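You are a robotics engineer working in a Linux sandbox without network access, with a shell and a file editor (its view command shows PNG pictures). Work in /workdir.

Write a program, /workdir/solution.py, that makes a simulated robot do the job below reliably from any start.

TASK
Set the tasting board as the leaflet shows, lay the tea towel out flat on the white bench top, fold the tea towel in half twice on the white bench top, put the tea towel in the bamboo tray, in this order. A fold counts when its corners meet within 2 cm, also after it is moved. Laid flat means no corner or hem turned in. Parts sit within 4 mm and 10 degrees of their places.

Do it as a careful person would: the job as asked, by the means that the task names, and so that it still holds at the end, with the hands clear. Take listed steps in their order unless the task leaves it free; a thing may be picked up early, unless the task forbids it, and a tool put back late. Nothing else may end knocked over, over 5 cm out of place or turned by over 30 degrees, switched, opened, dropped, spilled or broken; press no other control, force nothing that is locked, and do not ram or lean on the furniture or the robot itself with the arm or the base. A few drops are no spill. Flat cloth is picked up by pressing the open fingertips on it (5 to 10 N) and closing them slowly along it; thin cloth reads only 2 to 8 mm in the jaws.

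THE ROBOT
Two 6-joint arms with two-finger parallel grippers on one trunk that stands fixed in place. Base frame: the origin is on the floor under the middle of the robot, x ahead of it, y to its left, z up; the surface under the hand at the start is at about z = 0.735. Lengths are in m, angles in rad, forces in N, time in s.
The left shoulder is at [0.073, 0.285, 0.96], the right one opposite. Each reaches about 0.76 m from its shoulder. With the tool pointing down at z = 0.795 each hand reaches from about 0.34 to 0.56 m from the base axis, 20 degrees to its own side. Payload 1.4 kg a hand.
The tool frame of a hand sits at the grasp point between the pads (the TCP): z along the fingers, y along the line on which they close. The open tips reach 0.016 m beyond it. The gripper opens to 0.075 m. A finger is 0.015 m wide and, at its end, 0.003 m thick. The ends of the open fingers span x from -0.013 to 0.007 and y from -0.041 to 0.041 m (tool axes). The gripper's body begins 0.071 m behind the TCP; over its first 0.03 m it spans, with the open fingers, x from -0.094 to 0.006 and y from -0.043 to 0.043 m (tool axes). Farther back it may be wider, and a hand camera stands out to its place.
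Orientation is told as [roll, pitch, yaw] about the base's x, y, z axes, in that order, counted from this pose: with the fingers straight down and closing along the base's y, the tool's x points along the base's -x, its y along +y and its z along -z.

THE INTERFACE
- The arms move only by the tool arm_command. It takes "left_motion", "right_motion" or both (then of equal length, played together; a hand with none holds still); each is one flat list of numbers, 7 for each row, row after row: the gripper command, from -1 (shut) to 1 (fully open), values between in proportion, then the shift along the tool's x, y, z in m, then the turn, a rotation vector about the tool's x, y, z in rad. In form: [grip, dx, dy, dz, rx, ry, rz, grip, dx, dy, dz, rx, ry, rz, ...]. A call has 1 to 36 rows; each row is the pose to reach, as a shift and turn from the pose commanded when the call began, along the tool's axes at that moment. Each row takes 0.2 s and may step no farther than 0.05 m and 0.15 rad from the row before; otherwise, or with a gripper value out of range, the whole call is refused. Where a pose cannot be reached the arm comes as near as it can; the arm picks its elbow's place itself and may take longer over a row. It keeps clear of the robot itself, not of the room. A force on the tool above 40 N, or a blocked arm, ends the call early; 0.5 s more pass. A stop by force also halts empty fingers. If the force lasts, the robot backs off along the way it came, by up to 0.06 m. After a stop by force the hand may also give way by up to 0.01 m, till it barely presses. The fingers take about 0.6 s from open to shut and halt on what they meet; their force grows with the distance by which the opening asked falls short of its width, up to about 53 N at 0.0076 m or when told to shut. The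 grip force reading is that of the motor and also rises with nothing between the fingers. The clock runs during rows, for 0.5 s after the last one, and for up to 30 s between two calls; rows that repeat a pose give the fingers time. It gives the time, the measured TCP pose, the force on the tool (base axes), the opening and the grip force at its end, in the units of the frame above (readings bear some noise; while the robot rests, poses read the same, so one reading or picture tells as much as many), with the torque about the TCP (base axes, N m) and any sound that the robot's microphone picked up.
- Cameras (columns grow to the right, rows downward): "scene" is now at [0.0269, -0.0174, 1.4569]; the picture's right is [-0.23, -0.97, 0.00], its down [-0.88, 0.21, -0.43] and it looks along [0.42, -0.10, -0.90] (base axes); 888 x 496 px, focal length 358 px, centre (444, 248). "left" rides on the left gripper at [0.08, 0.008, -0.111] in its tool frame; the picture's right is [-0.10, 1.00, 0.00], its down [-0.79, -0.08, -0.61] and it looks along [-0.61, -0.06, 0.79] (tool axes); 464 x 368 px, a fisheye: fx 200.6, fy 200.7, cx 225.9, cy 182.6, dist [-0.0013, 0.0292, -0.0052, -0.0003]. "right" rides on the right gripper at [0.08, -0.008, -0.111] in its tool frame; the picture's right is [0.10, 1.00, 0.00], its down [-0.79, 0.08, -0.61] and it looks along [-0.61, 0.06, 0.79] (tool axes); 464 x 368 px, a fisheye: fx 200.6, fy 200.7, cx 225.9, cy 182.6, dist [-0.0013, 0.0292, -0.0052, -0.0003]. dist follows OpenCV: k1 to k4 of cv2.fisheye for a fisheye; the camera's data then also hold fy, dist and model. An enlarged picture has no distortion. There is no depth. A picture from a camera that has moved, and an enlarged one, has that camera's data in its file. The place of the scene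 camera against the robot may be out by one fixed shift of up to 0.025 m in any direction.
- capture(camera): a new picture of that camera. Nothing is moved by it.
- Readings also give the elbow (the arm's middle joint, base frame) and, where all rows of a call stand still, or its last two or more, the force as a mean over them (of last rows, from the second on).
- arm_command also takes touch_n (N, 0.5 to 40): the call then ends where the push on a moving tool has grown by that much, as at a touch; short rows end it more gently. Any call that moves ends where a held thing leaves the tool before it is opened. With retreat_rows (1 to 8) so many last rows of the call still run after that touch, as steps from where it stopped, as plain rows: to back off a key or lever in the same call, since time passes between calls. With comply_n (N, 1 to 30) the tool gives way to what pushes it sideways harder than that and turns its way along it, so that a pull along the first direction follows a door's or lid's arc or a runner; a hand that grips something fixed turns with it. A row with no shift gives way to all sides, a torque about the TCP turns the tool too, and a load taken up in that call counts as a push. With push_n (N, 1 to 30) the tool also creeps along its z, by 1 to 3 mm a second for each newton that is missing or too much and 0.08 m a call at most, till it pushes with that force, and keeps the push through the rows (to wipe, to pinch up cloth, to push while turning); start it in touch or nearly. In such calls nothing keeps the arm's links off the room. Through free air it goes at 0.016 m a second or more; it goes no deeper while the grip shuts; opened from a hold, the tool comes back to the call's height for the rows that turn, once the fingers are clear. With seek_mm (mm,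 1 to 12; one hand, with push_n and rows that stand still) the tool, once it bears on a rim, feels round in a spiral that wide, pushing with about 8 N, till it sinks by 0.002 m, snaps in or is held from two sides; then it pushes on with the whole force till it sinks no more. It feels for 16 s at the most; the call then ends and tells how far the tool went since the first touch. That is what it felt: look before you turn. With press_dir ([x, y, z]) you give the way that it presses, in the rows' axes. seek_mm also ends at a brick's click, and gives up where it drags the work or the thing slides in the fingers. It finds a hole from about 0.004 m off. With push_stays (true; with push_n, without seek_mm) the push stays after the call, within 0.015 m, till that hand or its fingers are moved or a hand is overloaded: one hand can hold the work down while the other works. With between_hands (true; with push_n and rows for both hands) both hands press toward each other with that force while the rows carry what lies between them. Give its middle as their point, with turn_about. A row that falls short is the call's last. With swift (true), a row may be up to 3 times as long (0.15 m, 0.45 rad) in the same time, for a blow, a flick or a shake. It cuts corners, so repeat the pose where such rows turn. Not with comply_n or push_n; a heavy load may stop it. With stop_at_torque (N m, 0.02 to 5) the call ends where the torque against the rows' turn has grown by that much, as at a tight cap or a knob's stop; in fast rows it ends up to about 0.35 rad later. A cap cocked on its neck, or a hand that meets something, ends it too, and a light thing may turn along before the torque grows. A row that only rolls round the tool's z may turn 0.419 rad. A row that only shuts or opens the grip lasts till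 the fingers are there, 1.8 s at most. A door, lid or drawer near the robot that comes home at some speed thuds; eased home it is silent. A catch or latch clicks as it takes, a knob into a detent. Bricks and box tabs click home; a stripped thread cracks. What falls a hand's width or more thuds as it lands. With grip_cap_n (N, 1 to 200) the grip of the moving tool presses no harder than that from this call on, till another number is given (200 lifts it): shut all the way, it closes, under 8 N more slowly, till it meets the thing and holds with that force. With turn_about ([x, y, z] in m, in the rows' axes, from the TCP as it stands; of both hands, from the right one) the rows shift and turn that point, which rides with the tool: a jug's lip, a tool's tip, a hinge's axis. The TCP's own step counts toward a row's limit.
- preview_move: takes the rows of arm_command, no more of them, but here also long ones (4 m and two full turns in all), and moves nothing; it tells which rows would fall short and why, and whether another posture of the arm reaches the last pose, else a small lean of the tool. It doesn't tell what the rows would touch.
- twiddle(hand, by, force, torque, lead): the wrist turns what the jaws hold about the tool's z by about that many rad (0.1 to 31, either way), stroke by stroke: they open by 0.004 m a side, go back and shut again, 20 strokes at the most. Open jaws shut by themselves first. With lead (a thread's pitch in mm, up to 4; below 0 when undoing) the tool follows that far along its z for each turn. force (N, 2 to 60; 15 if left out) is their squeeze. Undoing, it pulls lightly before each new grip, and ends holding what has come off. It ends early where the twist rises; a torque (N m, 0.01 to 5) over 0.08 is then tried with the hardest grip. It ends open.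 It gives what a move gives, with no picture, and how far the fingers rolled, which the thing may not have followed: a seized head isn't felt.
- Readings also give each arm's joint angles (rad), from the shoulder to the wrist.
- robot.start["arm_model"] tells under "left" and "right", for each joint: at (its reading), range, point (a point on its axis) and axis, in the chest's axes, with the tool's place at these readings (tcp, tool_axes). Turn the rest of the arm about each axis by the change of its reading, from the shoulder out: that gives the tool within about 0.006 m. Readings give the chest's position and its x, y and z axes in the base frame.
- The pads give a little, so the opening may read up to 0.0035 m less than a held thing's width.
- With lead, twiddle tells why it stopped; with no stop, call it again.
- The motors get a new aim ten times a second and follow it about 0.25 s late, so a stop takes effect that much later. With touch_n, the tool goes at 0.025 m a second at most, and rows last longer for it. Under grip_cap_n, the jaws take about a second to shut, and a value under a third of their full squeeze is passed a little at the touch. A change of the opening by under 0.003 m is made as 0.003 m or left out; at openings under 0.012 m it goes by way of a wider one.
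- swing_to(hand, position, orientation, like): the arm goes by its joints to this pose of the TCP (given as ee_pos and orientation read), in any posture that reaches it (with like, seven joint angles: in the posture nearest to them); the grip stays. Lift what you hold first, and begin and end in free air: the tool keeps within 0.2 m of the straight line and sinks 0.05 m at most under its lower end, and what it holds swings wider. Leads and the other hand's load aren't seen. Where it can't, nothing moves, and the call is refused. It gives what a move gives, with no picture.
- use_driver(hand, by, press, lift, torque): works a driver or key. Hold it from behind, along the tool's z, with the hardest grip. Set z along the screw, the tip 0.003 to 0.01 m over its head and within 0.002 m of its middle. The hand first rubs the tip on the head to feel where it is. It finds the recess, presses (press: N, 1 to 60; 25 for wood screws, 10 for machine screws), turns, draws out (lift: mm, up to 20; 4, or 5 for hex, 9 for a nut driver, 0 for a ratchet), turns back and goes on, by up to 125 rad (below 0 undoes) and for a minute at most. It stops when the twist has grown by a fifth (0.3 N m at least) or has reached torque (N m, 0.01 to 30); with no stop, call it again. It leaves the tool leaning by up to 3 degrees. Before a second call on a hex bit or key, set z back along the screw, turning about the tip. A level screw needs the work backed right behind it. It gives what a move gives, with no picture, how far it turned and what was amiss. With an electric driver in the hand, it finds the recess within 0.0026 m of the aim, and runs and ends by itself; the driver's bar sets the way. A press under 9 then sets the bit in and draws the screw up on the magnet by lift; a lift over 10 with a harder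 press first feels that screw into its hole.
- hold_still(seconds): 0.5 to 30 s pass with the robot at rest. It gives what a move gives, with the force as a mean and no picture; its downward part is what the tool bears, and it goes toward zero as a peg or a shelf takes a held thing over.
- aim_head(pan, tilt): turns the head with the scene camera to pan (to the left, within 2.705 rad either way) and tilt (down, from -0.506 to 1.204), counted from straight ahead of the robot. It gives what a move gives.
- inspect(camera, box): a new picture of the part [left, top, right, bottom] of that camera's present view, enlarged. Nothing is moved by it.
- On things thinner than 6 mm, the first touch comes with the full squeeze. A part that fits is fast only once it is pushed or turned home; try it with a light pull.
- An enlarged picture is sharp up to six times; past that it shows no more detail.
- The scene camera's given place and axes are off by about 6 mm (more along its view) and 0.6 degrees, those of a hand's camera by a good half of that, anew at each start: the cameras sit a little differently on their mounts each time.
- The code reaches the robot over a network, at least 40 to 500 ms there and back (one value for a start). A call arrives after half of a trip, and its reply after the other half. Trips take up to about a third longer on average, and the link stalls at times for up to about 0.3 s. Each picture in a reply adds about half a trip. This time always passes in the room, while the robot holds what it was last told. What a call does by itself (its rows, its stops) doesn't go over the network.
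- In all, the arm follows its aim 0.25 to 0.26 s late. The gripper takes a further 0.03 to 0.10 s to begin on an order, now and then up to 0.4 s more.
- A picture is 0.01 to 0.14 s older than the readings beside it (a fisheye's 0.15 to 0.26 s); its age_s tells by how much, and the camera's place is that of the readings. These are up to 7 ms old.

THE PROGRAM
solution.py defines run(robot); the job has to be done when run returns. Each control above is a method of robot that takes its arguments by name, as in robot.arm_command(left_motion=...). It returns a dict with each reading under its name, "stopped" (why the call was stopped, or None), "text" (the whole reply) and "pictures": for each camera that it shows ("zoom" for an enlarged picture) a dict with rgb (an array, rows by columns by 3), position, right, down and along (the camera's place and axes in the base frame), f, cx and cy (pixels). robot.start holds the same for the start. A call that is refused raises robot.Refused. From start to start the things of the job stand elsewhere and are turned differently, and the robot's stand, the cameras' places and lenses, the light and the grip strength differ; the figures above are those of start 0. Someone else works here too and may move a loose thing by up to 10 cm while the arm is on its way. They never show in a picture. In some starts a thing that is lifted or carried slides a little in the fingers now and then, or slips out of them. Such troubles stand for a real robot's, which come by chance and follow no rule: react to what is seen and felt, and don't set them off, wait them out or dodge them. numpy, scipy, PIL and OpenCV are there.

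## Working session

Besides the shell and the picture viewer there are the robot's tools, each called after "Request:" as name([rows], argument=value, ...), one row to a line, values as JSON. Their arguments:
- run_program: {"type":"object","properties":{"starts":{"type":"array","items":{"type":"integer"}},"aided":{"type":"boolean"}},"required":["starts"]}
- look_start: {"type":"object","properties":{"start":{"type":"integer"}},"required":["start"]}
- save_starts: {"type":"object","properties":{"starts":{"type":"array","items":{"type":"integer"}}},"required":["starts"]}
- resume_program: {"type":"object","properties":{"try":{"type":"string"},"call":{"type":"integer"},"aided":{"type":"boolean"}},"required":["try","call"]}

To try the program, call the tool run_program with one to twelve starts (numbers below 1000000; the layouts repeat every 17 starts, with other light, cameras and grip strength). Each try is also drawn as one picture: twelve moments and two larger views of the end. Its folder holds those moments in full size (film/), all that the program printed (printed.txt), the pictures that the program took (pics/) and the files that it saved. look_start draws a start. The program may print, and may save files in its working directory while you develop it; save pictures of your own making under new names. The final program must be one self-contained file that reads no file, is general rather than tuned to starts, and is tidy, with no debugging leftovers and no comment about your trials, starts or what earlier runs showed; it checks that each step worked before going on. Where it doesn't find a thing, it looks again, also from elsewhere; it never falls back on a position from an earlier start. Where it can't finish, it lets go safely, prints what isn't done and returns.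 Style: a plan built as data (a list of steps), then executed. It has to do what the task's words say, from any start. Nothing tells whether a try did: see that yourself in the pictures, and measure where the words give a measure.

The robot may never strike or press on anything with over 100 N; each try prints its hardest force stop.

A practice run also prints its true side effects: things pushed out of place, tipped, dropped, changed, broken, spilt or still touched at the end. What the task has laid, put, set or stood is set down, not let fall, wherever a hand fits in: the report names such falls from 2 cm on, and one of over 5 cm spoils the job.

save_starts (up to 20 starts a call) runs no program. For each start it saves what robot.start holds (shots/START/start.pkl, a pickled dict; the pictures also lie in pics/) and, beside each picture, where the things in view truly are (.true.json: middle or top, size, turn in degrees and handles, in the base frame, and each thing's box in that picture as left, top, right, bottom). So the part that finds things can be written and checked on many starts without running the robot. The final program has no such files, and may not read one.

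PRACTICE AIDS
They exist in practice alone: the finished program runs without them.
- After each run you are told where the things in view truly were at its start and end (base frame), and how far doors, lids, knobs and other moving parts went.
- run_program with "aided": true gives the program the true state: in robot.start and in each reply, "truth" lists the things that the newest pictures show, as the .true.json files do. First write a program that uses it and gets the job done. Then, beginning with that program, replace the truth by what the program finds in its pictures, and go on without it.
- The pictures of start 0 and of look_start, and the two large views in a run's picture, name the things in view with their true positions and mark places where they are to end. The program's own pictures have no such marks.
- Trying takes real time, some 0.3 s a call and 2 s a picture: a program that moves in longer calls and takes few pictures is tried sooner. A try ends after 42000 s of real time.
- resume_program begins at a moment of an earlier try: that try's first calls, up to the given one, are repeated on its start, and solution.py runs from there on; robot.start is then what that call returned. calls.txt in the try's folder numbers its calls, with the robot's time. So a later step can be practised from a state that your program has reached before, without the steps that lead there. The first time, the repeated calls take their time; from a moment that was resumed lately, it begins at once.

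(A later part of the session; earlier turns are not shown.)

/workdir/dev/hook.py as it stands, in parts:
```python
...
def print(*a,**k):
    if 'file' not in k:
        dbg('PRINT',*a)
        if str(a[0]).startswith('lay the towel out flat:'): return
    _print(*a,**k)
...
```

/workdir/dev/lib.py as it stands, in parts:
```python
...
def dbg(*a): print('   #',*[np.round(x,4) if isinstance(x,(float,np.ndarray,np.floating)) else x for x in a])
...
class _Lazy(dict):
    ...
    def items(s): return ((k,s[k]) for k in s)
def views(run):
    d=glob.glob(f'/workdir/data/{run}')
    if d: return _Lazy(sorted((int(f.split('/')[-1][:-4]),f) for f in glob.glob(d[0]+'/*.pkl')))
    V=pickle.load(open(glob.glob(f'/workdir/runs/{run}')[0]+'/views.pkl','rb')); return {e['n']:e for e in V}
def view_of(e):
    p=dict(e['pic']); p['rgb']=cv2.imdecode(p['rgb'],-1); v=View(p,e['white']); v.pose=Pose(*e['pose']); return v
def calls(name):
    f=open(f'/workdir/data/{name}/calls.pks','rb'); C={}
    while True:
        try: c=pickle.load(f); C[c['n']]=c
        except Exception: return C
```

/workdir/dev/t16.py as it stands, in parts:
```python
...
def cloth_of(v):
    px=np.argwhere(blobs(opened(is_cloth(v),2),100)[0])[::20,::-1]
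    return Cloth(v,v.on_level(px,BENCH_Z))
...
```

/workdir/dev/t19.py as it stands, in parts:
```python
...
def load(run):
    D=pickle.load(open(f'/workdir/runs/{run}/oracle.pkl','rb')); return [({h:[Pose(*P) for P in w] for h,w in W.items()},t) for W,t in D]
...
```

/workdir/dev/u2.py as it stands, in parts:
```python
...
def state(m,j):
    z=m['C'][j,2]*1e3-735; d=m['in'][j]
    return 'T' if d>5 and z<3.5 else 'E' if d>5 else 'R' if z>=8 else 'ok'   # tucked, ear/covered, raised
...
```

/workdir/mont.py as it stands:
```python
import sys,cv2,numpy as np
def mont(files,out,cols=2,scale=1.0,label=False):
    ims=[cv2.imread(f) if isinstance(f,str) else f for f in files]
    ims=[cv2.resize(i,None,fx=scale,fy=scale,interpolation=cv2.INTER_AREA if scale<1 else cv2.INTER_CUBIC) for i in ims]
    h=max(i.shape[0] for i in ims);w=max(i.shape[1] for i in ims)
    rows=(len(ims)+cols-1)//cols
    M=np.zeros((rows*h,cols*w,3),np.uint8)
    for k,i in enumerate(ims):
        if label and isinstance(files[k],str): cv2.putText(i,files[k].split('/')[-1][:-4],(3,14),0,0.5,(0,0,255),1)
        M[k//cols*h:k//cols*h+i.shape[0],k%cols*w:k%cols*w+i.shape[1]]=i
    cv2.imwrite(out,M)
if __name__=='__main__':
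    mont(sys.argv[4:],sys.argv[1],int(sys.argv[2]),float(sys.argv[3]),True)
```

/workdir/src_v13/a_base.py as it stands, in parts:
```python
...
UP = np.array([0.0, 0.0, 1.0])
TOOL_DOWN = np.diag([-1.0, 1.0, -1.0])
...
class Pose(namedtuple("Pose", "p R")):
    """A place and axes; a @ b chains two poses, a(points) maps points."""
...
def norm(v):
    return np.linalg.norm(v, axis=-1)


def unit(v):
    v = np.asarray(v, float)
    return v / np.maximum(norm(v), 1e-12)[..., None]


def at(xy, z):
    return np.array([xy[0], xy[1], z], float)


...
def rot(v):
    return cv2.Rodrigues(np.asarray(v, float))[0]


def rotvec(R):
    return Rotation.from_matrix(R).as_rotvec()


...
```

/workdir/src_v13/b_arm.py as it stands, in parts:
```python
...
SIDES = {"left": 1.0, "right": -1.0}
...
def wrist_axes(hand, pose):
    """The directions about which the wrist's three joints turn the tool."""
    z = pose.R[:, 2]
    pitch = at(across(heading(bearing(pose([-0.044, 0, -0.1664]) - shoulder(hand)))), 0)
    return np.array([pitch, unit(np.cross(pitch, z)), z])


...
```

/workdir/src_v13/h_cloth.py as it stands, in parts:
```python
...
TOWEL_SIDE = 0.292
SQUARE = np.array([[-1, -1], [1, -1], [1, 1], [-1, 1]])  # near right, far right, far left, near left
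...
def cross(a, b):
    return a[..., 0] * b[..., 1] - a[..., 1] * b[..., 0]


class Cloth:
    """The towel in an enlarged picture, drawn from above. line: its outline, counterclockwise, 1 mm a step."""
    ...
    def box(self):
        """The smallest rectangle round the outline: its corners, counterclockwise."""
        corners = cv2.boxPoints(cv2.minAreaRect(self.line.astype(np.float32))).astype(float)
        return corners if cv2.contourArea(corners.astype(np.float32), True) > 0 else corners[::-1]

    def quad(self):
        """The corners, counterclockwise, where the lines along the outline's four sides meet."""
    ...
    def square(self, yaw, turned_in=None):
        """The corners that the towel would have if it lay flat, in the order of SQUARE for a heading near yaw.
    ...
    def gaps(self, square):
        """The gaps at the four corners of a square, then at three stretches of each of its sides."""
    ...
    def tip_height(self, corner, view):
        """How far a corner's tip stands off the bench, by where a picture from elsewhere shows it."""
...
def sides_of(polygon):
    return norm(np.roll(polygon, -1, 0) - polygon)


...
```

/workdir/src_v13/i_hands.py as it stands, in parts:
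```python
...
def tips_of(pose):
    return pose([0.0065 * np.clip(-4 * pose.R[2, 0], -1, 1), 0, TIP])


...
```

```bash
cd /workdir/dev; cat u2.py; cat u3.py; cat > k3.py <<'EOF'
from lib import *
U=pickle.load(open('u1_064.pkl','rb'))
for name in sys.argv[1:]:
    M=U['064_start'+name]; out=[]; acts=[]
    for m in M:
        if m['tag']!='look': acts.append(m['tag']); continue
        C=m['C']; a='i' if 'crimp' in acts else 'p' if 'pulled' in acts else 'F' if 'out' in acts else 'L' if 'down' in acts and 'laid' in acts else 'T' if 'laid' in acts else None; acts=[]
        if not a: continue
        if (m['open'] or 0)<0.66: out.append(a+'-'); continue
        face='A' if cross(C[2,:2]-C[0,:2],C[3,:2]-C[1,:2])>0 else 'B'; far=C[:,0]>C[:,0].mean()
        out.append(a+face+'('+' '.join(('t' if m.get('in',np.zeros(4))[k]>7 else '')+'%d'%(C[k,2]*1e3-734.5)+("'" if far[k] else '') for k in range(4))+')')
    print(name,' '.join(out[:42]))
EOF
python3 k3.py 240 243 244 249
```

```text
from lib import *
D=pickle.load(open('u1_064.pkl','rb'))
def state(m,j):
    z=m['C'][j,2]*1e3-735; d=m['in'][j]
    return 'T' if d>5 and z<3.5 else 'E' if d>5 else 'R' if z>=8 else 'ok'   # tucked, ear/covered, raised
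def lays(D):
  for name,M in D.items():
    kinds={int(l.split()[0]):l.split()[3:5] for l in open(f'../runs/{name}/dbg.txt') if ' LAY ' in l}
    I=[i for i,m in enumerate(M) if m['tag']=='look']
    for a,b in zip(I,I[1:]):
        S={m['tag']:m for m in M[a+1:b]}
        k=[v for n,v in kinds.items() if M[a]['n']<=n<M[b]['n']]
        if k and 'in' in M[a] and 'in' in M[b]: yield name,{'0.011':'Lc'}.get(k[0][1],'Lh' if k[0][0]=='lay_out' else k[0][0][:2]),M[a],S,M[b]
if __name__=='__main__':
  from collections import Counter
  T=Counter(); rows=[]
  for name,kind,A,S,B in lays(D):
    if 'laid' not in S or 'ready' not in S or 'opened' not in S: continue
    for j in range(4):
        dist={h:norm(S['hung']['S'][j]-tips_of(Pose(*S['hung']['tools'][h]))) for h in SIDES}; h=min(dist,key=dist.get); held=dist[h]<0.05
        if B['open']>0.7: T[kind,held,state(A,j),state(B,j)]+=1
        if held and kind=='Lc' and 'down' in S:
            P=Pose(*S['pressed']['tools'][h]); Q=Pose(*S['shut']['tools'][h]); s=np.sign((P.p-Q.p)@P.R[:,1])
            def rel(t):
                X=Pose(*S[t]['tools'][h]); o=s*unit(X.R[:2,1]); v=S[t]['S'][j]-tips_of(X); return [v[:2]@o*1e3-S[t]['w'][h]*500,v[:2]@across(o)*1e3,v[2]*1e3]
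            X=Pose(*S['laid']['tools'][h]); tr=unit((S['laid']['tools'][h][0]-S['ready']['tools'][h][0])[:2])
            rows.append((name[-3:],A['n'],h[0],j,state(A,j),state(B,j),B['in'][j],S['pressed']['w'][h]*1e3,S['shut']['w'][h]*1e3,s*unit(X.R[:2,1])@tr,*[rel(t) for t in('pressed','shut','hung','laid','down','opened')],B['open']))
  for kind in('Lc','Lh','tu'):
    for held in(True,False):
        print(kind,'held' if held else 'free',*[f"{a}->"+','.join(f"{b}{T[kind,held,a,b]}" for b in('ok','R','T','E')) for a in('ok','R','T','E')],sep='  ')
  f=lambda v:','.join('%d'%x for x in v)
  for r in sorted([r for r in rows if r[4]=='ok' and r[-1]>0.7],key=lambda r:r[5])[:70]: print(*r[:6],'%d'%r[6],'op%d w%.1f a%.1f'%r[7:10],*[f(v) for v in r[10:16]])
from u2 import *
from collections import Counter
rows=[];T=Counter()
for name,M in D.items():
    I=[i for i,m in enumerate(M) if m['tag']=='look']
    for a,b in zip(I,I[1:]):
        S=M[a+1:b]; tags=[m['tag'] for m in S]
        if tags!=['pressed','stroked','ironed','crimp','crimp','crimp'] or 'in' not in M[a] or 'in' not in M[b]: continue
        h=min(SIDES,key=lambda h:S[1]['tools'][h][0][2]); P,Q=[Pose(*S[i]['tools'][h]) for i in(0,1)]; s=np.sign((Q.p-P.p)@P.R[:,1]); o=s*unit(P.R[:2,1])
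        j=np.argmin(norm(M[a]['S'][:,:2]-tips_of(Q)[:2]-0.036*o))
        def rel(m):
            X=Pose(*m['tools'][h]); v=m['S'][j]-tips_of(X); return [v[:2]@o*1e3-m['w'][h]*500,v[:2]@across(o)*1e3,m['S'][j,2]*1e3-735]
        T[state(M[a],j),state(M[b],j)]+=1
        rows.append((name[-3:],M[a]['n'],h[0],j,state(M[a],j),state(M[b],j),M[a]['in'][j],M[a]['C'][j,2]*1e3-735,M[b]['in'][j],M[b]['C'][j,2]*1e3-735,[rel(m) for m in S[1:]]))
print(sorted(T.items()))
f=lambda v:','.join('%d'%x for x in v)
for r in sorted([r for r in rows if r[4] in sys.argv[1].split(',')],key=lambda r:r[4:6]): print(*r[:6],'in%d z%d>in%d z%d'%r[6:10],*[f(v) for v in r[10]])
240 L- LA(1' t1 2 1') pA(1' 1 2 1') iA(1' 1 1 1') iA(1' 1 1 1') TB(1 t15' 2' 1) LB(1 13' 1' 1) F- F- F- L- L- L- L- L- L- L- L- L- L- L- T- L- L- L- L- L- L- L- L- L- L- L- L- L- LB(t12 18 1' 14') LB(1 18 1' t8') pB(1 19 1' t9') pB(1 19 1' t8') pB(1 19 1' t8') pB(1 18 1' t8') iB(1 18 1' t8')
243 L- L- LA(1 t1' t1' t1') LA(6 t1 1' t1') LA(7 t1 t1' t12') iA(7 t1 t1' t12') TB(10' t13' 15 29) iB(10' t13' 15 3) LB(4' 1' 2 3) iB(4' 1' 2 3) TA(2 6 4' 3') LA(1 3 1' 1') iA(1 3 1' 1') TB(3' 4' 5 3) LB(15' 19' 4 3) iB(15' 1' 4 3) TA(1 3 6' t3') LA(1 1 2' 1') iA(1 1 2' 1') TB(2' t10' 6 2) LB(12' 3' 5 1) F- F- F- L- L- L- L- T- L- LB(2 5' 1' 15) pB(2 7' 1' t15) iB(2 7' 1' 1) pB(2 8' 1' 1) iB(2 7' 2' 1) TA(9' 1 13 33') LA(1' 2 2 14') iA(1' 2 1 16') iA(2' 2 1 16') TB(3 5' 13' 1) iB(3 5' 14' 1) LB(4 1' 1' 1)
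244 L- LA(t2' 1 1 1') LA(t1' 2' 1 2) iA(1' 2' 2 2) F- F- F- L- L- LA(1' 8' 1 1) pA(1' 8' 1 1) pA(1' 8' 1 1) iA(1' 9' 1 1) LA(1' 17 1 20') iA(1' 18 1 19') iA(1' 6 1 19') TB(8 t8' 3' 1) LB(8 1' 5' t1) iB(8 1' 5' t1) iB(8 1' 5' t1) TA(13' 7 1 t2') LA(1' 6 1 20') iA(1' 6 1 14') F- F- F- L- L- L- LA(1 7 1' 13') LA(1 2 t2' 21') LA(1' 5 t5 19') LA(1' 11 6 12') iA(1' 8 6 12') F- F- F- L- L- L- L- L-
249 L- L- LA(t1' t1 1 1') iA(t1' t1 1 1') iA(t1' t1 1 1') TB(2 t8' 7' 1) LB(2 14' 2' 1) iB(2 16' 2' 1) TA(9' 1 1 4') LA(1' t1 1 1') iA(1' 1 1 1') iA(1' t1 1 1') TB(1 t2' 3' 1) LB(1 16' 1' 1) iB(1 20' 1' 1) TA(8' 1 1 4') LA(1' t1 5 1') iA(1' t1 5 1') TB(1 t2' 6' 1) LB(1 12' 1' 1) iB(1 17' 1' 1) TA(8' 1 6 3') LA(1' t1 6 1') iA(1' t1 6 1') TB(1 t2' 5' 1) LB(1 16' 1' 1) iB(1 9' 1' 1) F- F- F- L- L- L- LB(8' 14 1 1') iB(9' 6 1 1') iB(9' 6 1 1') TA(1 t16' 7' 7) LA(10 1' 1' 7) iA(10 1' 1' 7) iA(10 1' 1' 7) TB(11' 10 2 8') LB(6' 20 3 1')
```

```bash
cd /workdir/dev; cat ../src/f_world.py; cat > k4.py <<'EOF'
from lib import *
rows=[]
for d in sorted(glob.glob('/workdir/runs/064*')):
    name=d.split('/')[-1]
    try: M=pickle.load(open(d+'/marks.pkl','rb')); C=calls(name)
    except Exception: continue
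    if len(M)<10: continue
    ks=np.array(sorted(C))
    def st(n): return C[ks[ks<=n][-1]]['st']
    def rd(n,h): s=st(n); return Pose(np.array(s[h+'_ee_pos']),Rotation.from_euler('xyz',s[h+'_orientation']).as_matrix()@TOOL_DOWN)
    def tw(m,h): r=rd(m['n'],h); return np.linalg.solve(wrist_axes(h,r).T,rotvec(m['tools'][h][1]@r.R.T))
    V=views(name); e=V[M[0]['n']]; T0={}
    for h in SIDES:
        s=e['state']; r=Pose(np.array(s[h+'_ee_pos']),Rotation.from_euler('xyz',s[h+'_orientation']).as_matrix()@TOOL_DOWN); T0[h]=np.linalg.solve(wrist_axes(h,r).T,rotvec(e['tools'][h][1]@r.R.T))
    TM={h:np.median([tw(m,h) for m in M if m['tag']=='pressed' and m['tools'][h][0][2]<0.77],0) for h in SIDES}
    for m in M:
        if m['tag']!='pressed': continue
        for h in SIDES:
            P=Pose(*m['tools'][h])
            if P.p[2]>0.77 or m['w'][h]<0.06: continue
            r=rd(m['n'],h); s=st(m['n']); ax=unit(np.cross(P.R[:,1],UP)); F=np.array(s[h+'_contact_force']); Mt=np.array(s[h+'_moment'])+np.cross(P.p-tips_of(P),F)
            f=lambda t:(rot(t@wrist_axes(h,r))@r.R)[2,1]
            rows.append((int(name[-3:]),SIDES[h],m['w'][h],P.R[2,1],f(T0[h]),f(TM[h]),Mt@ax,F[2]))
    print(name[-3:],*[(h[0],(T0[h]*1e3).round(),((TM[h]-T0[h])*1e3).round()) for h in SIDES])
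R=np.array(rows)
for nm,r in (('75',R[R[:,2]>0.071]),('67',R[R[:,2]<0.071])):
    print(nm,len(r),'sd',r[:,3:7].std(0),'corr',np.corrcoef(r[:,3:7].T)[3])
    for c in (4,5):
        print([ (lo,int(((r[:,c]>lo/1e3)&(r[:,c]<=hi/1e3)).sum()),round(float(np.mean(r[(r[:,c]>lo/1e3)&(r[:,c]<=hi/1e3),6])),2)) for lo,hi in ((-200,-40),(-40,-20),(-20,0),(0,20),(20,40),(40,200))])
EOF
python3 k4.py 2>/dev/null
```

```text
# ---------------------------------------------------------------- what is where

BRISK = {"pace": 0.044, "turn": 0.135}
OPEN_HAND = hand_balls(0.05)
PATIENCE = 12000.0  # seconds after which the towel is not laid out anew


def parked(hand):
    return Pose(np.array([0.06, 0.56 * SIDES[hand], 0.97]), tool_axes(1.5 * SIDES[hand]))


def part_blocks(part):
    pose, kind = upright(part.pose.p, part.pose.yaw), part.kind
    base = pose.p[2]
    if kind is LID:
        return [Block(pose, np.zeros(2), kind.radius, base + 0.013), Block(pose, np.zeros(2), 0.007, base + kind.height)]
    blocks = [Block(pose, np.zeros(2), kind.radius, base + kind.height)]
    if kind is POT:
        blocks.append(Block(pose, np.array([0.048, 0.0]), 0.005, base + 0.045))
    return blocks


class Job:
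    """The robot and what is known of the bench."""

    def __init__(self, robot):
        self.rig = Rig(robot)
        self.scene = self.board_view = None  # the last pictures of the whole bench and of the board
        self.bench = self.board = self.leaflet = self.tray = None
        self.placed = {}  # by seat name: the part's pose in the board's axes
        self.loose, self.cloth_blocks = [], []
        self.held = {}  # by hand: the part in it, posed in the tool's axes
        self.tuned = set()  # the hands whose cameras have been set against their fingers
        self.offsets = {}  # by hand: its offset as set by the board or the tray, and at each good pinch since then
        self.failed = []  # ways of taking hold that came to nothing
        self.misses = dict.fromkeys(SIDES, 0)  # by hand: how many pinches in a row it has missed
        self.outer = {}  # by hand that holds the towel's edge: the side of the outer finger along the tool's y
        self.place = None  # where the towel is laid out; x points away from the robot
        self.folds = []  # for each fold, the way from the loose edges to its crease
        self.creases = []  # the ways to edges that are likely creases, each with the towel's area up to which that holds
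        self.lays = 0  # how often the towel has been lifted to open it
        self.setbacks = 0  # how many of these lays in a row came to nothing
        self.mended = {}  # by the number of a flaw in the towel: how large it was at the last try to mend it
        self.turned_over = False  # whether it lies as it was turned over, with its far hem turned in
        self.chance = np.random.default_rng(0)

    def has_time(self):
        return self.rig.state["clock"] < PATIENCE

    def blocks(self, without=None, tray_open=False):
        blocks = [*ROBOT_BLOCKS, Block(self.board, BOARD_HALF, 0.0, BOARD_Z)]
        if self.leaflet:
            blocks.append(self.leaflet)
        if self.tray and tray_open:
            wall = upright([TRAY_HALF[0] - 0.004, 0, 0])
            blocks += [Block(self.tray @ upright([0, 0, 0], side * np.pi / 2) @ wall, np.array([0.004, TRAY_HALF[1]]), 0.0,
                             TRAY_RIM_Z) for side in range(4)]
        elif self.tray:
            blocks.append(Block(self.tray, TRAY_HALF, 0.0, TRAY_RIM_Z))
        return blocks + [block for part in self.on_board() + self.loose if part is not without
                         for block in part_blocks(part)]

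    def on_board(self):
        return [Part(seat.kind, self.board @ self.placed[seat.name]) for seat in SEATS if seat.name in self.placed]

    def in_open(self, point, margin):
        """Whether a point is on the bench, and neither on nor behind the leaflet."""
        behind = self.leaflet and beyond_edge(self.leaflet.pose @ upright([0.3, 0, 0]),
                                              self.leaflet.half + [0.31, 0.1], point) < 0
        return beyond_edge(self.bench, BENCH_HALF, point) < -margin and not behind

    def over(self, hand, pose, z, least=0.05):
        """A pose at a height over another, drawn in till it is in reach and clear of the leaflet."""
        pose = drawn_in(self.rig, hand, pose.at_height(z), least)
        for _ in range(24 if self.leaflet else 0):
            if Room([self.leaflet]).gap(pose, OPEN_HAND) > 0.02:
                break
            pose = pose.shifted(-0.005 * at(heading(facing_out(hand, pose.p)), 0))
        return pose

    def round_to(self, hand, a, b):
        """The way of an empty hand between two poses well over the bench."""
        return [self.over(hand, pose, pose.p[2], 0.0) for pose in way_round(self.rig, hand, a, b)]

    def rising(self, hand):
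        """The way that lifts an empty hand well over the things on the bench."""
        pose = self.rig.pose(hand)
        return [self.over(hand, pose, z) for z in (0.83, 0.9) if z > pose.p[2] + 0.015] or [pose]

    def park(self, wanted=SIDES):
        """Takes the arms out of the scene camera's view."""
        rig = self.rig
        hands = [hand for hand in wanted if norm(rig.pose(hand).p - parked(hand).p) > 0.05]
        for hand in [hand for hand in hands if hand not in self.held and rig.opening[hand] < 0.001]:
            rig.grip([hand], 0.036)
        for hand in [hand for hand in hands if not rig.elbow_up(hand)]:
            rig.swing(hand, parked(hand))
            hands.remove(hand)
        ways = {hand: self.rising(hand) for hand in hands}
        if ways:
            rig.move({hand: way + self.round_to(hand, way[-1], parked(hand)) for hand, way in ways.items()}, **BRISK)
        for hand in [hand for hand in wanted if hand in rig.unsure]:
            rig.swing(hand, parked(hand))

    def way_to(self, hand, pose):
        """The way of an empty hand to well over a pose."""
        up = self.rising(hand)
        return up + self.round_to(hand, up[-1], self.over(hand, pose, max(pose.p[2], 0.9), 0.3))

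    def parted(self, poses):
        """Poses of the hands, moved aside toward their shoulders as far as it takes for them to rise and turn freely."""
        balls, room = hand_balls(0.04), Room(self.blocks())
        for _ in range(15 if len(poses) > 1 else 0):
            if self.rig.gap(poses, balls) > 0.05:
                break
            steps = {hand: pose.shifted(0.01 * at(unit((shoulder(hand) - pose.p)[:2] + [0.25, 0]), 0))
                     for hand, pose in poses.items()}
            poses = {hand: step if room.gap(step, balls) > 0.015 and self.rig.slack(hand, step) > 0.02 else poses[hand]
                     for hand, step in steps.items()}
        return poses

    def come_to(self, goals, opening):
        """Brings empty hands down to poses from above."""
        rig, aside = self.rig, self.parted(goals)
        rig.move({hand: self.way_to(hand, pose) for hand, pose in aside.items()}, opening, **BRISK)
        rig.move({hand: [self.over(hand, pose, max(pose.p[2], 0.84), 0.02), pose] + [goals[hand]] * (aside is not goals)
                  for hand, pose in aside.items()})

    def survey(self):
        """Looks the bench over with the arms out of the way; gives the picture."""
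        rig = self.rig
        self.park()
        view = self.scene = rig.look("scene")
        if self.tray is None:
            tray, score = find_tray(view, WORK_MIDDLE, 0.75, [])
            self.tray = levelled(tray, BENCH_Z) if score > 0.75 else None
        board, close = board_in_scene(rig, view, self.tray)
        if self.board is None:
            rig.shift_camera("scene", [view, close], UP * (BOARD_Z - board.p[2]))
            board = board.at_height(BOARD_Z)
            self.bench = find_bench(view, robot_mask(rig, view))
            self.placed = {seat.name: seat.place for seat in seats_filled(close, board)}
        else:
            board = Pose(close.on_level(close.project(board.p), BOARD_Z), board.R)
        self.board, self.board_view = levelled(board, BOARD_Z), close
        self.leaflet = find_leaflet(view, self.bench, self.board) or self.leaflet
        others = [block for block in (Block(self.board, BOARD_HALF, 0.0, BOARD_Z), self.leaflet) if block]
        tray, score = find_tray(view, WORK_MIDDLE, 0.75, others)
        if score > 0.55:
            self.tray = levelled(tray, BENCH_Z)
        self.cloth_blocks = self.heap_blocks(view)
        self.loose = self.loose_parts(view) if len(self.placed) < len(SEATS) else []
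        dbg("survey", self.board.p, np.degrees(self.board.yaw), list(self.placed), *[(p.kind.name, p.pose.p.round(3).tolist()) for p in self.loose])
        return view

    def heap_blocks(self, view):
        """Posts that stand for the crumpled towel."""
        chart = Chart(WORK_MIDDLE, 0.6, 0.005, BENCH_Z + 0.01)
        cloth = (chart.draw(view, is_cloth(view)) > 0.5) & (beyond_edge(self.bench, BENCH_HALF, chart.points) < -0.02)
        depth = ndimage.distance_transform_edt(opened(cloth, 1))[::4, ::4] * chart.cell
        return [Block(upright(point), np.zeros(2), 0.011, BENCH_Z + min(0.02 + inset, 0.055))
                for point, inset in zip(chart.points[::4, ::4][depth > 0], depth[depth > 0])]

    def loose_parts(self, view):
        parts = []
        for kind in (POT, LID, CUP):
            for spot in spots_of(kind, view, WORK_MIDDLE, 0.75):
                taken = any(norm(spot - part.pose.p[:2]) < 0.033 for part in self.on_board() + parts)
                if taken or not self.in_open(spot, 0.005):
                    continue
                base = BOARD_Z - 0.002 if beyond_edge(self.board, BOARD_HALF, spot) < 0 else BENCH_Z
                middle = view.on_level(view.project(at(spot, BENCH_Z + 0.7 * kind.height)), base + 0.7 * kind.height)
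                close = self.rig.zoom("scene", view, middle + 0.065 * np.concatenate([np.eye(3), -np.eye(3)]))
                fit = fit_part(kind.edges, close, upright(at(middle, base)), [0.005, 0.005, 0.0005], 0.01)
                if fit.share > 0.5:
                    pose = spout_turn(close, fit.pose, np.arange(-3.1, 3.2, 0.1)) if kind is POT else fit.pose
                    parts.append(Part(kind, levelled(pose, base)))
                else:
                    dbg("not a", kind.name, spot, fit.share)
        return parts

    def hand_view(self, hand):
        """A picture by a hand's camera, whose place is set against the fingertips at the first chance."""
        rig = self.rig
        view = rig.look(hand)
        if hand not in self.tuned and hand not in self.held and rig.width(hand) > 0.03:
            tool = rig.pose(hand)
            fit = fit_pose([view], lambda eye, reach: finger_edges(rig.width(hand)), tool,
                           [0.004, 0.004, 0.004, 0, 0, 0], [0.006, 0.004, 0.002, 0.001])
            dbg("fingers", hand, tool.inverse()(fit.pose.p), fit.share)
            if fit.share > 0.7:
                rig.shift_camera(hand, [view], tool.p - fit.pose.p)
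                self.tuned.add(hand)
        return view

    def finger_mask(self, hand, view):
        tool = self.rig.pose(hand)
        return view.covered([tool(cloud) for cloud in finger_clouds(self.rig.width(hand))], 2).astype(np.float32)

    def sight_board(self, hand, view, parts=()):
        """Sets a hand right by the board as its camera sees it; True if the board is not where it was."""
        hidden = np.maximum(not_board(view), view.covered([part.pose(part.kind.body) for part in parts], 3))
        seen = sight_slab(view, self.board, BOARD_HALF, board_edges, hidden)
        moved = norm(seen.p - self.board.p) > 0.035 or abs(wrap(seen.yaw - self.board.yaw)) > 0.17
        if moved:
            self.board = levelled(seen, BOARD_Z)
        self.rig.register(hand, [view], seen, self.board)
        self.offsets[hand] = [self.rig.offset[hand]]
        return moved

    def sight_tray(self, hand, view):
        """Sets a hand right by the tray as its camera sees it."""
        rim = self.tray.at_height(TRAY_RIM_Z)
        seen = sight_slab(view, rim, TRAY_HALF, tray_edges, not_board(view))
        if norm(seen.p - rim.p) > 0.04:
            raise Trouble("the tray isn't where it was")
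        self.rig.register(hand, [view], seen, rim)
        self.offsets[hand] = [self.rig.offset[hand]]

    def stray(self, hand):
        """How far a hand's offset is from its usual one."""
        return self.rig.offset[hand] - np.median(self.offsets[hand], 0)


def sight_slab(view, guess, half, edges, hidden):
    """The pose of the board or the tray in a picture by a hand's camera."""
    def fitted(start, reaches):
        return fit_pose([view], edges, start, [0.012, 0.012, 0.008, 0.04, 0.04, 0.08],
                        [*reaches, 0.006, 0.003, 0.002, 0.001], [hidden])

    fit = fitted(guess, [])
    if fit.share < 0.75:
        chart = Chart(guess.p, 0.27, 0.004, guess.p[2])
        rough, _ = find_slab(chart, wood_evidence(view, chart), half, guess.yaw + np.arange(-0.6, 0.61, 0.06))
        fit = max(fit, *(fitted(start, reaches) for start in (guess, rough) for reaches in ([0.012], [0.02, 0.012])),
                  key=lambda f: f.share)
    dbg("slab seen", (fit.pose.p - guess.p) * 1e3, np.degrees(rotvec(fit.pose.R @ guess.R.T)), fit.share)
    if fit.share < 0.5:
        raise Trouble("the hand's camera doesn't show the board or the tray clearly")
    return fit.pose
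238 ('l', array([ 10., -31.,  37.]), array([12., -1.,  7.])) ('r', array([-25., -28.,  -6.]), array([-8., 27.,  9.]))
239 ('l', array([ 34.,   5., -39.]), array([21., -2.,  8.])) ('r', array([ 25., -29.,  30.]), array([25., 27., -3.]))
240 ('l', array([-79., -13., -23.]), array([31.,  6., 14.])) ('r', array([-69., -22., -74.]), array([16., 37.,  4.]))
241 ('l', array([-36.,  11.,  -6.]), array([30., -5., 12.])) ('r', array([-32., -61.,  58.]), array([27., 25.,  2.]))
242 ('l', array([-58., -16.,   2.]), array([ 23., -15.,  12.])) ('r', array([-92., -42.,  -4.]), array([27.,  7., -2.]))
243 ('l', array([-14.,  -7., -21.]), array([ 17., -18.,   9.])) ('r', array([ 57., -29.,  55.]), array([15., 11., -6.]))
244 ('l', array([-7., -0., -4.]), array([26., -6., 11.])) ('r', array([ 7.,  8., 14.]), array([13., 20.,  7.]))
245 ('l', array([ -5., -17., -50.]), array([ 6., 19.,  8.])) ('r', array([-32.,  -6.,  10.]), array([-6., 35., 10.]))
247 ('l', array([-82.,  12., -74.]), array([ 30., -12.,  11.])) ('r', array([ 43., -15.,  16.]), array([-8., 42.,  1.]))
248 ('l', array([  4., -11.,  12.]), array([ 38., -10.,   6.])) ('r', array([-89., -35., -28.]), array([ 6., 18.,  0.]))
249 ('l', array([-70.,  16., -57.]), array([ 28., -11.,   7.])) ('r', array([ -2.,  48., -27.]), array([-5.,  3.,  3.]))
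75 107 sd [0.0066 0.0246 0.0125 0.2667] corr [ 0.3973 -0.5103 -0.5325  1.    ]
[(-200, 3, 0.35), (-40, 30, 0.13), (-20, 25, -0.0), (0, 22, -0.09), (20, 22, -0.17), (40, 5, -0.29)]
[(-200, 2, 0.32), (-40, 2, 0.22), (-20, 46, 0.11), (0, 51, -0.15), (20, 6, -0.12), (40, 0, nan)]
67 22 sd [0.0076 0.0163 0.0109 0.1804] corr [ 0.634  -0.4615 -0.0779  1.    ]
[(-200, 0, nan), (-40, 6, 0.24), (-20, 4, 0.01), (0, 12, 0.02), (20, 0, nan), (40, 0, nan)]
[(-200, 0, nan), (-40, 3, 0.13), (-20, 10, 0.06), (0, 9, 0.08), (20, 0, nan), (40, 0, nan)]
```

```bash
cd /workdir/dev; cat > k5.py <<'EOF'
from lib import *
U=pickle.load(open('u1_064.pkl','rb'))
for name,M in U.items():
    out=[]; acts=[]
    for m in M:
        if m['tag']!='look': acts.append(m); continue
        tags=[a['tag'] for a in acts]; rd=[a for a in acts if a['tag']=='ready']
        C=m['C']; a='i' if 'crimp' in tags else 'p' if 'pulled' in tags else 'F' if 'out' in tags else 'L' if 'down' in tags and 'laid' in tags else 'T' if 'laid' in tags else 's' if 'slid' in tags else None; acts=[]
        if a=='F' and out[-1:]!=['|']: out.append('|')
        if not a or (m['open'] or 0)<0.9 or a=='i': continue
        c=Cloth.__new__(Cloth); c.line=m['line'].astype(float); q=c.quad(); j=np.argmin(norm(q-m['S'][0,:2]))
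        out.append(a+'%d'%((norm(q[j]-q[j-2])-norm(q[j-1]-q[j-3]))*1e3))
    print(name[-3:],' '.join(out))
EOF
python3 k5.py
```

```text
238 p4 L3 p-18 L2 L5 p0 L5 p4 p-12 L1 L-6 L13 L-1 p1 p1 p2 L0 L-5 p-4 L2 p7 L-7 p-6 L1 |
239 L6 L4 L35 L-8 L-1 | L9 L7 L6 L5 |
240 L32 p16 L4 | p6 p1 L3 L0 L2 p3
241 L-28 p-36 L5 | L17 p20 p13 p12 p7 L9 p20 p8 p3 p4 p6 L7 | L13 | p6 p6 L4 L7 L-21 L22 p11 |
242 L14 | p-24 p-19 L9 L6 L15 | L0 L21 p11 p11
243 L28 L12 L-3 L27 | p13 p2 L6 L33 L7 L12 | L3 L-15 L8 L-21 L-4 L4 L24
244 L-19 | L0 p5 p6 L11 L7 L-5 | L5 | L35 p28 L18 L3 p14 L12 p15 |
245 L2 L39 L0 | L20 L26 L16 L14 L28 L15 |
247 L12 | L-4 L14 L-1 L14 L2 L11 L-10 L14 L-11
248 L15 | L-2 | L9 p13 L11 | L-19 p-15 L27 p10 |
249 L9 L9 L8 L0 L9 L3 L8 L2 | L26 L5 L9 L5 | L-5 L5 | p18 L32 p25 p14 p24 L8 |
```

```bash
cd /workdir/dev; cat > k6.py <<'EOF'
from lib import *
U=pickle.load(open('u1_064.pkl','rb'))
f=lambda v:','.join('%d'%round(x) for x in np.atleast_1d(v))
def order(C):
    c=C.mean(0); return [np.argmax((C[:,:2]-c[:2])@s) for s in SQUARE]
def shear(C):
    row=unit(C[3]-C[0]+C[2]-C[1]); return (C[1]-C[0]+C[2]-C[3])@row/2*1e3
A=[];B=[]
for name,M in U.items():
    I=[i for i,m in enumerate(M) if m['tag']=='look']
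    for a,b in zip(I,I[1:]):
        S={m['tag']:m for m in M[a+1:b]}
        if 'out' in S and 'hung' in S and (M[a]['open'] or 0)>0.9:
            o=order(M[a]['C']); A.append([shear(m['C'][o]) for m in (M[a],S['shut'],S['hung'],S['ready'],S['laid'],M[b])])
        elif 'down' in S and 'ready' in S and (M[b]['open'] or 0)>0.92 and (M[a]['open'] or 0)>0.66:
            o=order(M[b]['C']); R=S['ready']['C'][o]; line=unit(at(R[3]-R[0]+R[2]-R[1],0))
            B.append([(R[3,2]-R[0,2])*1e3,(R[2,2]-R[1,2])*1e3,(R[1]-R[0]+R[2]-R[3])@line*500]+[shear(m['C'][o]) for m in (M[a],S['hung'],S['ready'],S['laid'],M[b])])
print('fold1: flat shut hung ready laid end'); print(' | '.join(f(r) for r in A))
print('Lh: top tilt, bottom tilt, lean, before hung ready laid end'); B=np.array(B); print(len(B),B.std(0)); print(np.corrcoef(B.T).round(2)); print(' | '.join(f(r) for r in B[:24]))
EOF
python3 k6.py
```

```text
fold1: flat shut hung ready laid end
-6,-5,-3,-5,-4,-4 | 7,6,13,10,11,15 | 3,-1,10,6,7,6 | -16,-16,-14,-16,-13,-13 | -1,-3,-4,-7,-3,-3 | 0,1,4,5,5,5 | 9,7,7,7,6,6 | 11,5,5,5,3,3 | -15,-13,-11,-11,-14,-14 | -10,-9,-6,-8,-4,-4 | 21,15,12,13,12,12 | -9,-9,-6,-7,-7,-7 | -1,-2,1,2,1,1 | 14,11,17,14,17,16 | 15,14,6,7,7,7 | 11,8,5,6,7,7 | 3,2,3,-1,4,3 | -15,-14,-7,-9,-7,-7 | 6,3,14,15,14,14 | 14,12,9,9,7,8 | -5,-7,-3,-4,-6,-5 | -15,-10,-7,-10,-5,-5 | -17,-16,-11,-15,-7,-6 | -10,-9,-7,-9,-7,-8 | 8,8,7,7,6,6 | 9,9,5,8,4,4 | 14,12,14,10,12,12
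Lh: top tilt, bottom tilt, lean, before hung ready laid end
81 [12.9957 15.456  16.427  19.5428 13.5416 15.113  15.8281 20.6249]
[[ 1.    0.4   0.24  0.23 -0.17 -0.18  0.2   0.28]
 [ 0.4   1.    0.34  0.11 -0.1  -0.13  0.01  0.03]
 [ 0.24  0.34  1.    0.41  0.83  0.84  0.87  0.81]
 [ 0.23  0.11  0.41  1.    0.33  0.31  0.48  0.48]
 [-0.17 -0.1   0.83  0.33  1.    0.97  0.85  0.76]
 [-0.18 -0.13  0.84  0.31  0.97  1.    0.84  0.74]
 [ 0.2   0.01  0.87  0.48  0.85  0.84  1.    0.92]
 [ 0.28  0.03  0.81  0.48  0.76  0.74  0.92  1.  ]]
-2,-10,0,-2,2,5,2,2 | 0,-4,-4,10,0,-3,-2,-1 | 6,-20,-17,-9,-13,-12,-20,-15 | -6,-9,2,2,7,7,5,-2 | 17,-3,-4,-15,-1,2,6,12 | -30,-32,-12,-7,11,14,-6,-19 | -2,-15,7,4,12,13,12,19 | -11,11,-9,1,-11,-9,-17,-23 | -2,-13,10,-6,14,16,14,13 | -12,2,-7,-19,-4,-3,-9,-15 | -1,-22,-1,6,5,7,4,6 | 3,9,1,-4,-4,-3,-3,-6 | -5,15,-4,-3,-10,-8,-18,-43 | 9,-12,30,4,18,31,32,29 | 2,-6,13,14,14,14,13,14 | -15,-9,-9,-29,0,0,7,-7 | -6,-10,3,31,-5,-5,10,22 | -8,-15,10,-7,1,19,4,-5 | 14,-6,10,2,-3,7,5,3 | 5,-1,-20,-17,-20,-21,-15,-16 | -2,-15,12,6,15,18,22,33 | -6,0,-6,15,-3,-4,-4,-15 | 22,-13,-16,2,-19,-19,-5,-1 | 9,5,6,7,2,1,4,7
```

```bash
cd /workdir/dev; cat f2.py; cat t16.py | head -8; cat > k7.py <<'EOF'
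from lib import *
from t16 import cloth_of
for d in sorted(glob.glob('/workdir/runs/064*')):
    name=d.split('/')[-1]
    try: V=views(name)
    except Exception: continue
    ks=np.array(list(V.keys()))
    for l in open(d+'/dbg.txt'):
        w=l.split()
        if len(w)>5 and w[2]=='SIDE' and w[3] in('turn_lengthwise','fold_again'):
            n=int(w[0]); e=V[n]; m=n-1
            while m not in V or V[m]['cam']!='scene': m-=1
            z=view_of(V[m]); c=cloth_of(z); v=view_of(e); t=[x for x in V[m]['truth'] if x['name']=='tea towel'][0]; C=np.array(t['own_corners']); B=c.box(); out=[]
            for b in B:
                near=C[norm(C[:,:2]-b)<0.06]
                if len(near): out.append('%d/%d'%(near[:,2].max()*1e3-735,c.tip_height(b,v)*1e3))
            D=norm(C[:,None]-C); D2=norm(C[:,None,:2]-C[:,:2])
            print(name[-3:],n,w[3][:4],*out,*(['box',(np.sort(sides_of(B))[[0,2]]*1e3).round(),'d %d %d'%(D2.max()*1e3,D.max()*1e3)] if w[3]=='fold_again' else []),end=' | ')
EOF
python3 k7.py
```

```text
import sys,re,glob,numpy as np
# f2.py RUN: the stages of each second fold
for d in sorted(glob.glob('/workdir/runs/'+sys.argv[1]+'*')):
    on=False
    for l in open(d+'/dbg.txt'):
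        w=l.split()
        if len(w)<3 or not w[0].isdigit(): continue
        if w[2]=='STEP':
            on=l.strip().endswith(sys.argv[2] if len(sys.argv)>2 else 'again')
            if on: print('==',d[-3:],w[0])
        elif on and w[2]=='TRUE' and w[3] in('look','pressed','shut','lifted','hung','laid','out'):
            C=np.array(eval(re.search(r'\[\[.*?\]\]',l).group(0)))-[0,0,735]; H=[eval(x) for x in re.findall(r"\('[lr]', \[.*?\], [-\d.]+\)",l)]
            print('  ',w[0],w[3][:5],' '.join(','.join(map(str,c)) for c in C) if w[3] not in('shut','lifted','out') else '',*[f"{h}{p[0]},{p[1]},{p[2]-735} w{x}" if w[3] in('pressed','hung') else f"w{x}" for h,p,x in H],end='\n' if w[3] not in('shut','lifted','out') else '')
        elif on and w[2] in('FOLDED','STOP'): print('  ',' '.join(w[2:])[:130])
from lib import *
def cloth_of(v):
    px=np.argwhere(blobs(opened(is_cloth(v),2),100)[0])[::20,::-1]
    return Cloth(v,v.on_level(px,BENCH_Z))
def draw(c,C=None,label='',size=380,view=None):
    im=np.clip(c.chart.draw(view,view.rgb)[...,::-1]*250,0,255).astype(np.uint8); n=im.shape[0]; k=size/n
    im=np.ascontiguousarray(cv2.resize(im,(size,size),interpolation=cv2.INTER_AREA if k<1 else cv2.INTER_LINEAR).transpose(1,0,2)[::-1,::-1])
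    px=lambda p:(size-1-c.chart.cells(p)*k)[...,::-1]
238 3232 turn 23/7 16/1 | 239 2749 turn 3/0 4/0 | 240 720 turn 3/3 15/-4 | 240 788 fold 8/-3 box [151. 154.] d 30 30 | 241 691 turn 2/4 10/0 | 241 757 fold 12/0 box [155. 156.] d 19 19 | 241 1652 turn 2/-1 16/3 | 241 1919 turn 3/0 8/3 | 241 2033 fold 9/0 box [155. 155.] d 18 20 | 241 3063 turn 4/0 17/6 | 241 3141 fold 21/0 box [154. 158.] d 13 22 | 242 1038 turn 6/0 14/5 | 242 1148 fold 22/-1 box [153. 172.] d 33 34 | 242 2517 turn 18/0 9/0 | 243 1228 turn 5/3 15/6 | 243 1288 fold 9/4 box [142. 159.] d 32 32 | 243 2283 turn 1/11 4/1 | 243 2354 fold 9/4 box [154. 161.] d 15 17 | 244 542 turn 7/2 2/3 | 244 603 fold 1/2 box [151. 153.] d 29 29 | 244 1205 turn 1/-1 22/3 | 244 1262 fold 24/3 box [158. 158.] d 32 38 | 244 1780 turn 4/0 22/0 | 244 1837 fold 25/-1 box [152. 154.] d 13 26 | 244 2725 turn 7/11 7/6 | 244 2791 fold 11/2 box [151. 151.] d 9 12 | 245 1044 turn 7/5 4/6 | 245 1104 fold 10/11 box [156. 162.] d 33 34 | 245 2789 turn 1/5 18/1 | 245 2860 fold 11/6 box [148. 152.] d 32 33 | 247 588 turn 1/2 1/-6 | 247 645 fold 6/1 box [158. 167.] d 48 48 | 248 493 turn 21/-9 2/-7 | 248 553 fold 2/2 box [164. 173.] d 43 43 | 248 956 turn 13/7 12/-11 | 248 1020 fold 20/6 box [152. 157.] d 16 21 | 248 1738 turn 2/-9 16/-8 | 248 1806 fold 18/1 box [155. 160.] d 26 29 | 249 1479 turn 2/1 21/4 | 249 1538 fold 24/0 box [148. 150.] d 17 27 | 249 2194 turn 3/7 8/7 | 249 2251 fold 12/5 box [150. 151.] d 11 12 | 249 2716 turn 14/0 16/8 | 249 2775 fold 19/-3 box [148. 165.] d 26 29 | 249 3417 turn 3/-1 6/3 | 249 3481 fold 6/3 box [151. 155.] d 22 22 | 
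```

```bash
cd /workdir/dev; cat raw.py | head -20; python3 raw.py 4 380 064_start240:789 064_start244:604,1263,1838,2792 064_start245:2861 064_start249:1539,3482,2252 064_start241:758,2034 064_start243:1289
```

```text
from lib import *
# raw.py cols width run:n,n   pictures cropped to the towel, true corners as small dots
ims=[]; W=int(sys.argv[2])
for a in sys.argv[3:]:
    run,ns=a.split(':'); V=views(run+'*')
    for n in ns.split(','):
        k=min(V,key=lambda k:abs(k-int(n))); e=V[k]; v=view_of(e); im=np.clip(v.rgb[...,::-1]*300,0,255).astype(np.uint8)
        px=np.argwhere((blobs(opened(is_cloth(v),2),50) or [np.ones(im.shape[:2],bool)])[0]); lo,hi=px.min(0),px.max(0); c=(lo+hi)/2; r=(hi-lo).max()/2+12; s=W/2/r
        M=np.array([[s,0,W/2-s*c[1]],[0,s,W/2-s*c[0]]]); im=cv2.warpAffine(im,M,(W,W),flags=cv2.INTER_CUBIC)
        t=[x for x in e['truth'] or [] if x['name']=='tea towel' and 'own_corners' in x]
        if t:
            for i,p in enumerate(v.project(t[0]['own_corners'])):
                p=M@[*p,1]
                if np.abs(p).max()<3000: cv2.circle(im,(int(p[0]),int(p[1])),2,(0,0,255),-1); cv2.putText(im,'ABCD'[i],(int(p[0])+4,int(p[1])-4),0,.45,(0,0,255),1)
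        cv2.putText(im,f"{run} {k} {e['cam']}",(3,14),0,.55,(0,0,255),1); ims.append(im)
mont(ims,'../pics/a.png',int(sys.argv[1]),1)
```

View /workdir/pics/a.png

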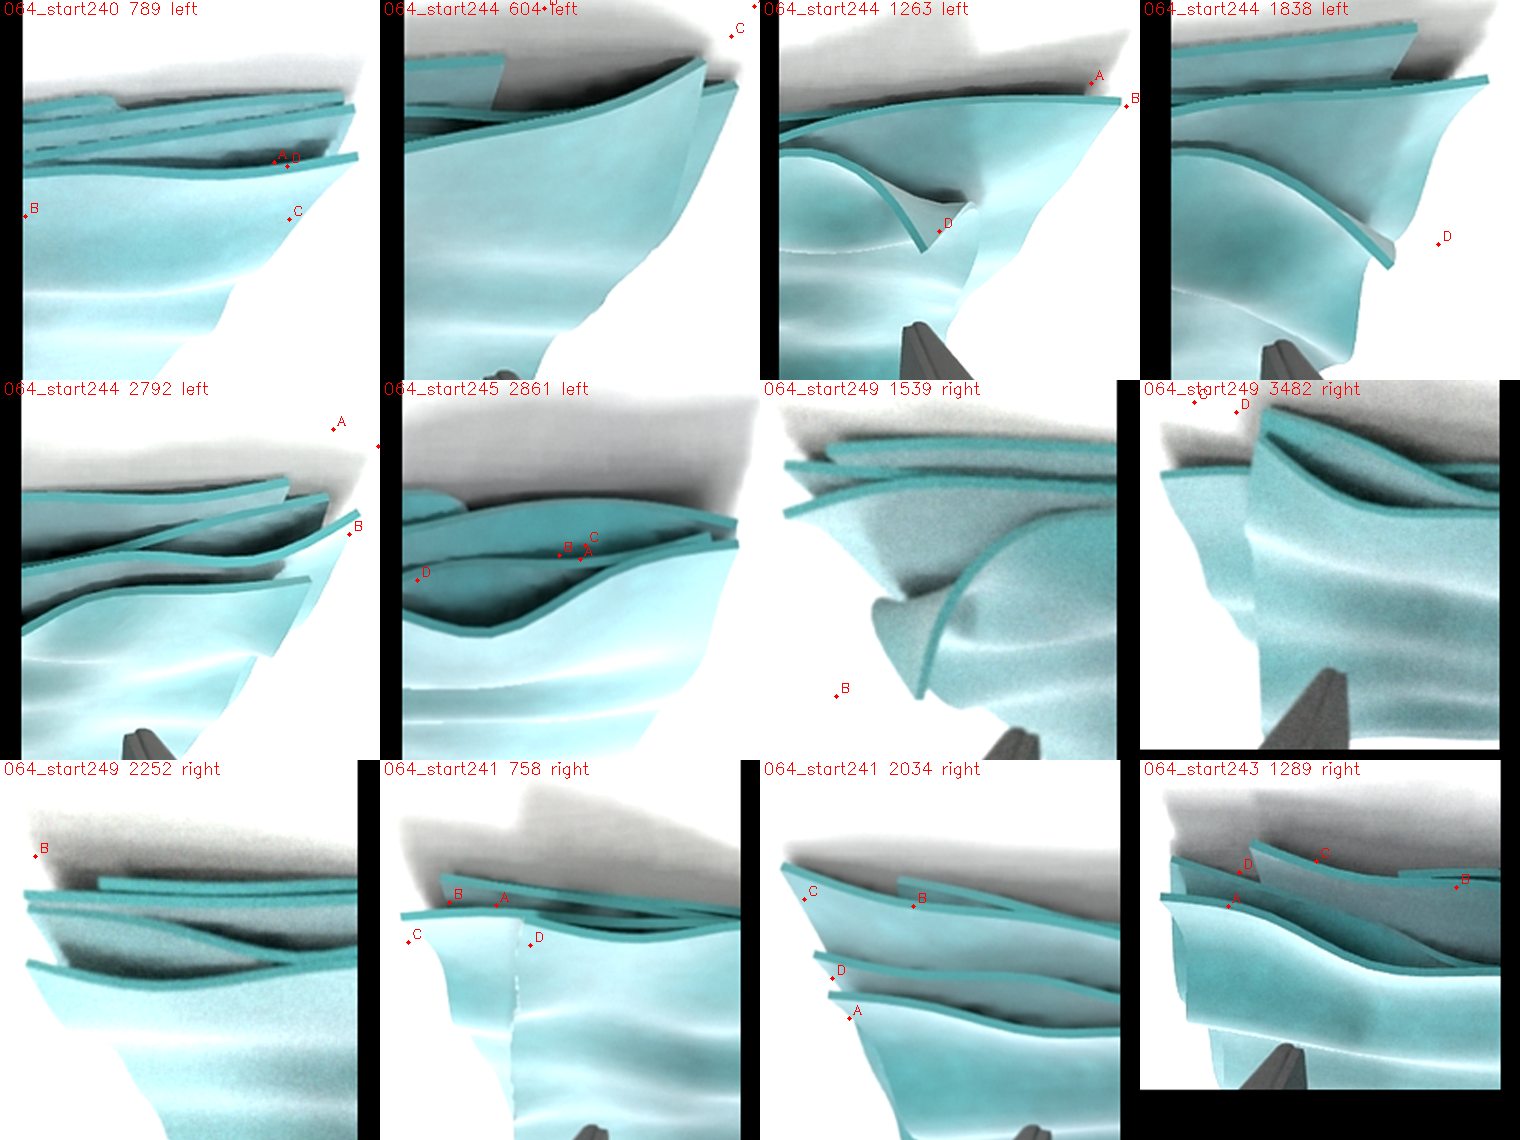

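```bash
cd /workdir/dev; cat > k8.py <<'EOF'
from u2 import *
from t16 import cloth_of
rows=[];L=[]
for name,M in D.items():
    V=views(name); last=None
    for m in M:
        if m['tag']!='look' or 'in' not in m or m['open']<0.86: continue
        if last is not None and np.abs(m['C']-last).max()<0.004: continue
        last=m['C']; c=cloth_of(view_of(V[m['n']])); c.shade*=0; sq=c.square(0.0); G=c.gaps(sq); st=[]
        for k in range(4):
            j=np.argmin(norm(m['S'][:,:2]-sq[k])); rows.append((state(m,j),G[k].cut*1e3,G[k].size*1e3,m['in'][j],k,int(name[-3:]),m['n'])); st.append(state(m,j))
        L.append((m['open'],c.area/TOWEL_SIDE**2,max(g.size for g in G[:4])*1e3,max(g.size for g in G[4:])*1e3,max(g.cut for g in G[:4])*1e3,m['top']*1e3-735))
pickle.dump((rows,L),open('k8.pkl','wb'))
for s in('ok','R','T','E'):
    r=np.array([x[1:] for x in rows if x[0]==s]); print(s,len(r),'cut hist',np.histogram(r[:,0],[0,2,4,5,6,7,8,9,10,12,15,99])[0],'size hist',np.histogram(r[:,1],[0,5,10,14,18,22,26,30,99])[0])
print([(x[5],x[6],x[4],round(x[1]),round(x[3])) for x in rows if x[0]=='T' and x[1]<7][:40])
L=np.array(L); g=L[L[:,4]<7]
for a,b in((14,10),(18,12),(20,14),(24,16),(30,20)):
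    k=g[(g[:,2]<=a)&(g[:,3]<=b)]; print(a,b,len(k),'of',len(g),'open',np.percentile(k[:,0],[0,10,50]),'top',np.percentile(k[:,5],[50,90,100]))
print(np.polyfit(L[:,1],L[:,0],1),(L[:,0]-L[:,1]).mean(),(L[:,0]-L[:,1]).std())
EOF
python3 k8.py
```

```text
ok 855 cut hist [115 314 122  78  59  33  14  26  26  45  23] size hist [444 144  97  73  33  15  13  36]
R 315 cut hist [41 57 41 27 16 18 12  9 27 48 19] size hist [125  69  47  27  16  10  11  10]
T 143 cut hist [ 3  4  1  3  1  3  3  1 12 36 76] size hist [ 0  2 16 15 23 15 10 62]
E 31 cut hist [ 0  0  0  0  0  0  0  2  5  4 20] size hist [ 0  0  1  2  1  3  1 23]
[(238, 889, 3, 4, 6), (238, 1326, 0, 2, 15), (238, 1348, 0, 1, 8), (238, 1390, 0, 2, 7), (242, 2301, 0, 5, 6), (242, 2346, 0, 6, 6), (242, 2803, 1, 2, 8), (243, 1676, 1, 6, 6), (243, 1698, 1, 5, 6), (243, 1720, 1, 5, 6), (245, 2410, 3, 3, 7), (249, 924, 2, 1, 23)]
14 10 19 of 38 open [0.95 0.96 0.97] top [13.  15.2 17. ]
18 12 21 of 38 open [0.94 0.96 0.97] top [13. 16. 17.]
20 14 27 of 38 open [0.94  0.946 0.97 ] top [14. 16. 17.]
24 16 28 of 38 open [0.94  0.947 0.97 ] top [14. 16. 17.]
30 20 30 of 38 open [0.92  0.94  0.965] top [14. 16. 17.]
[0.8589 0.1008] -0.036324637931265634 0.009966563699112375
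```

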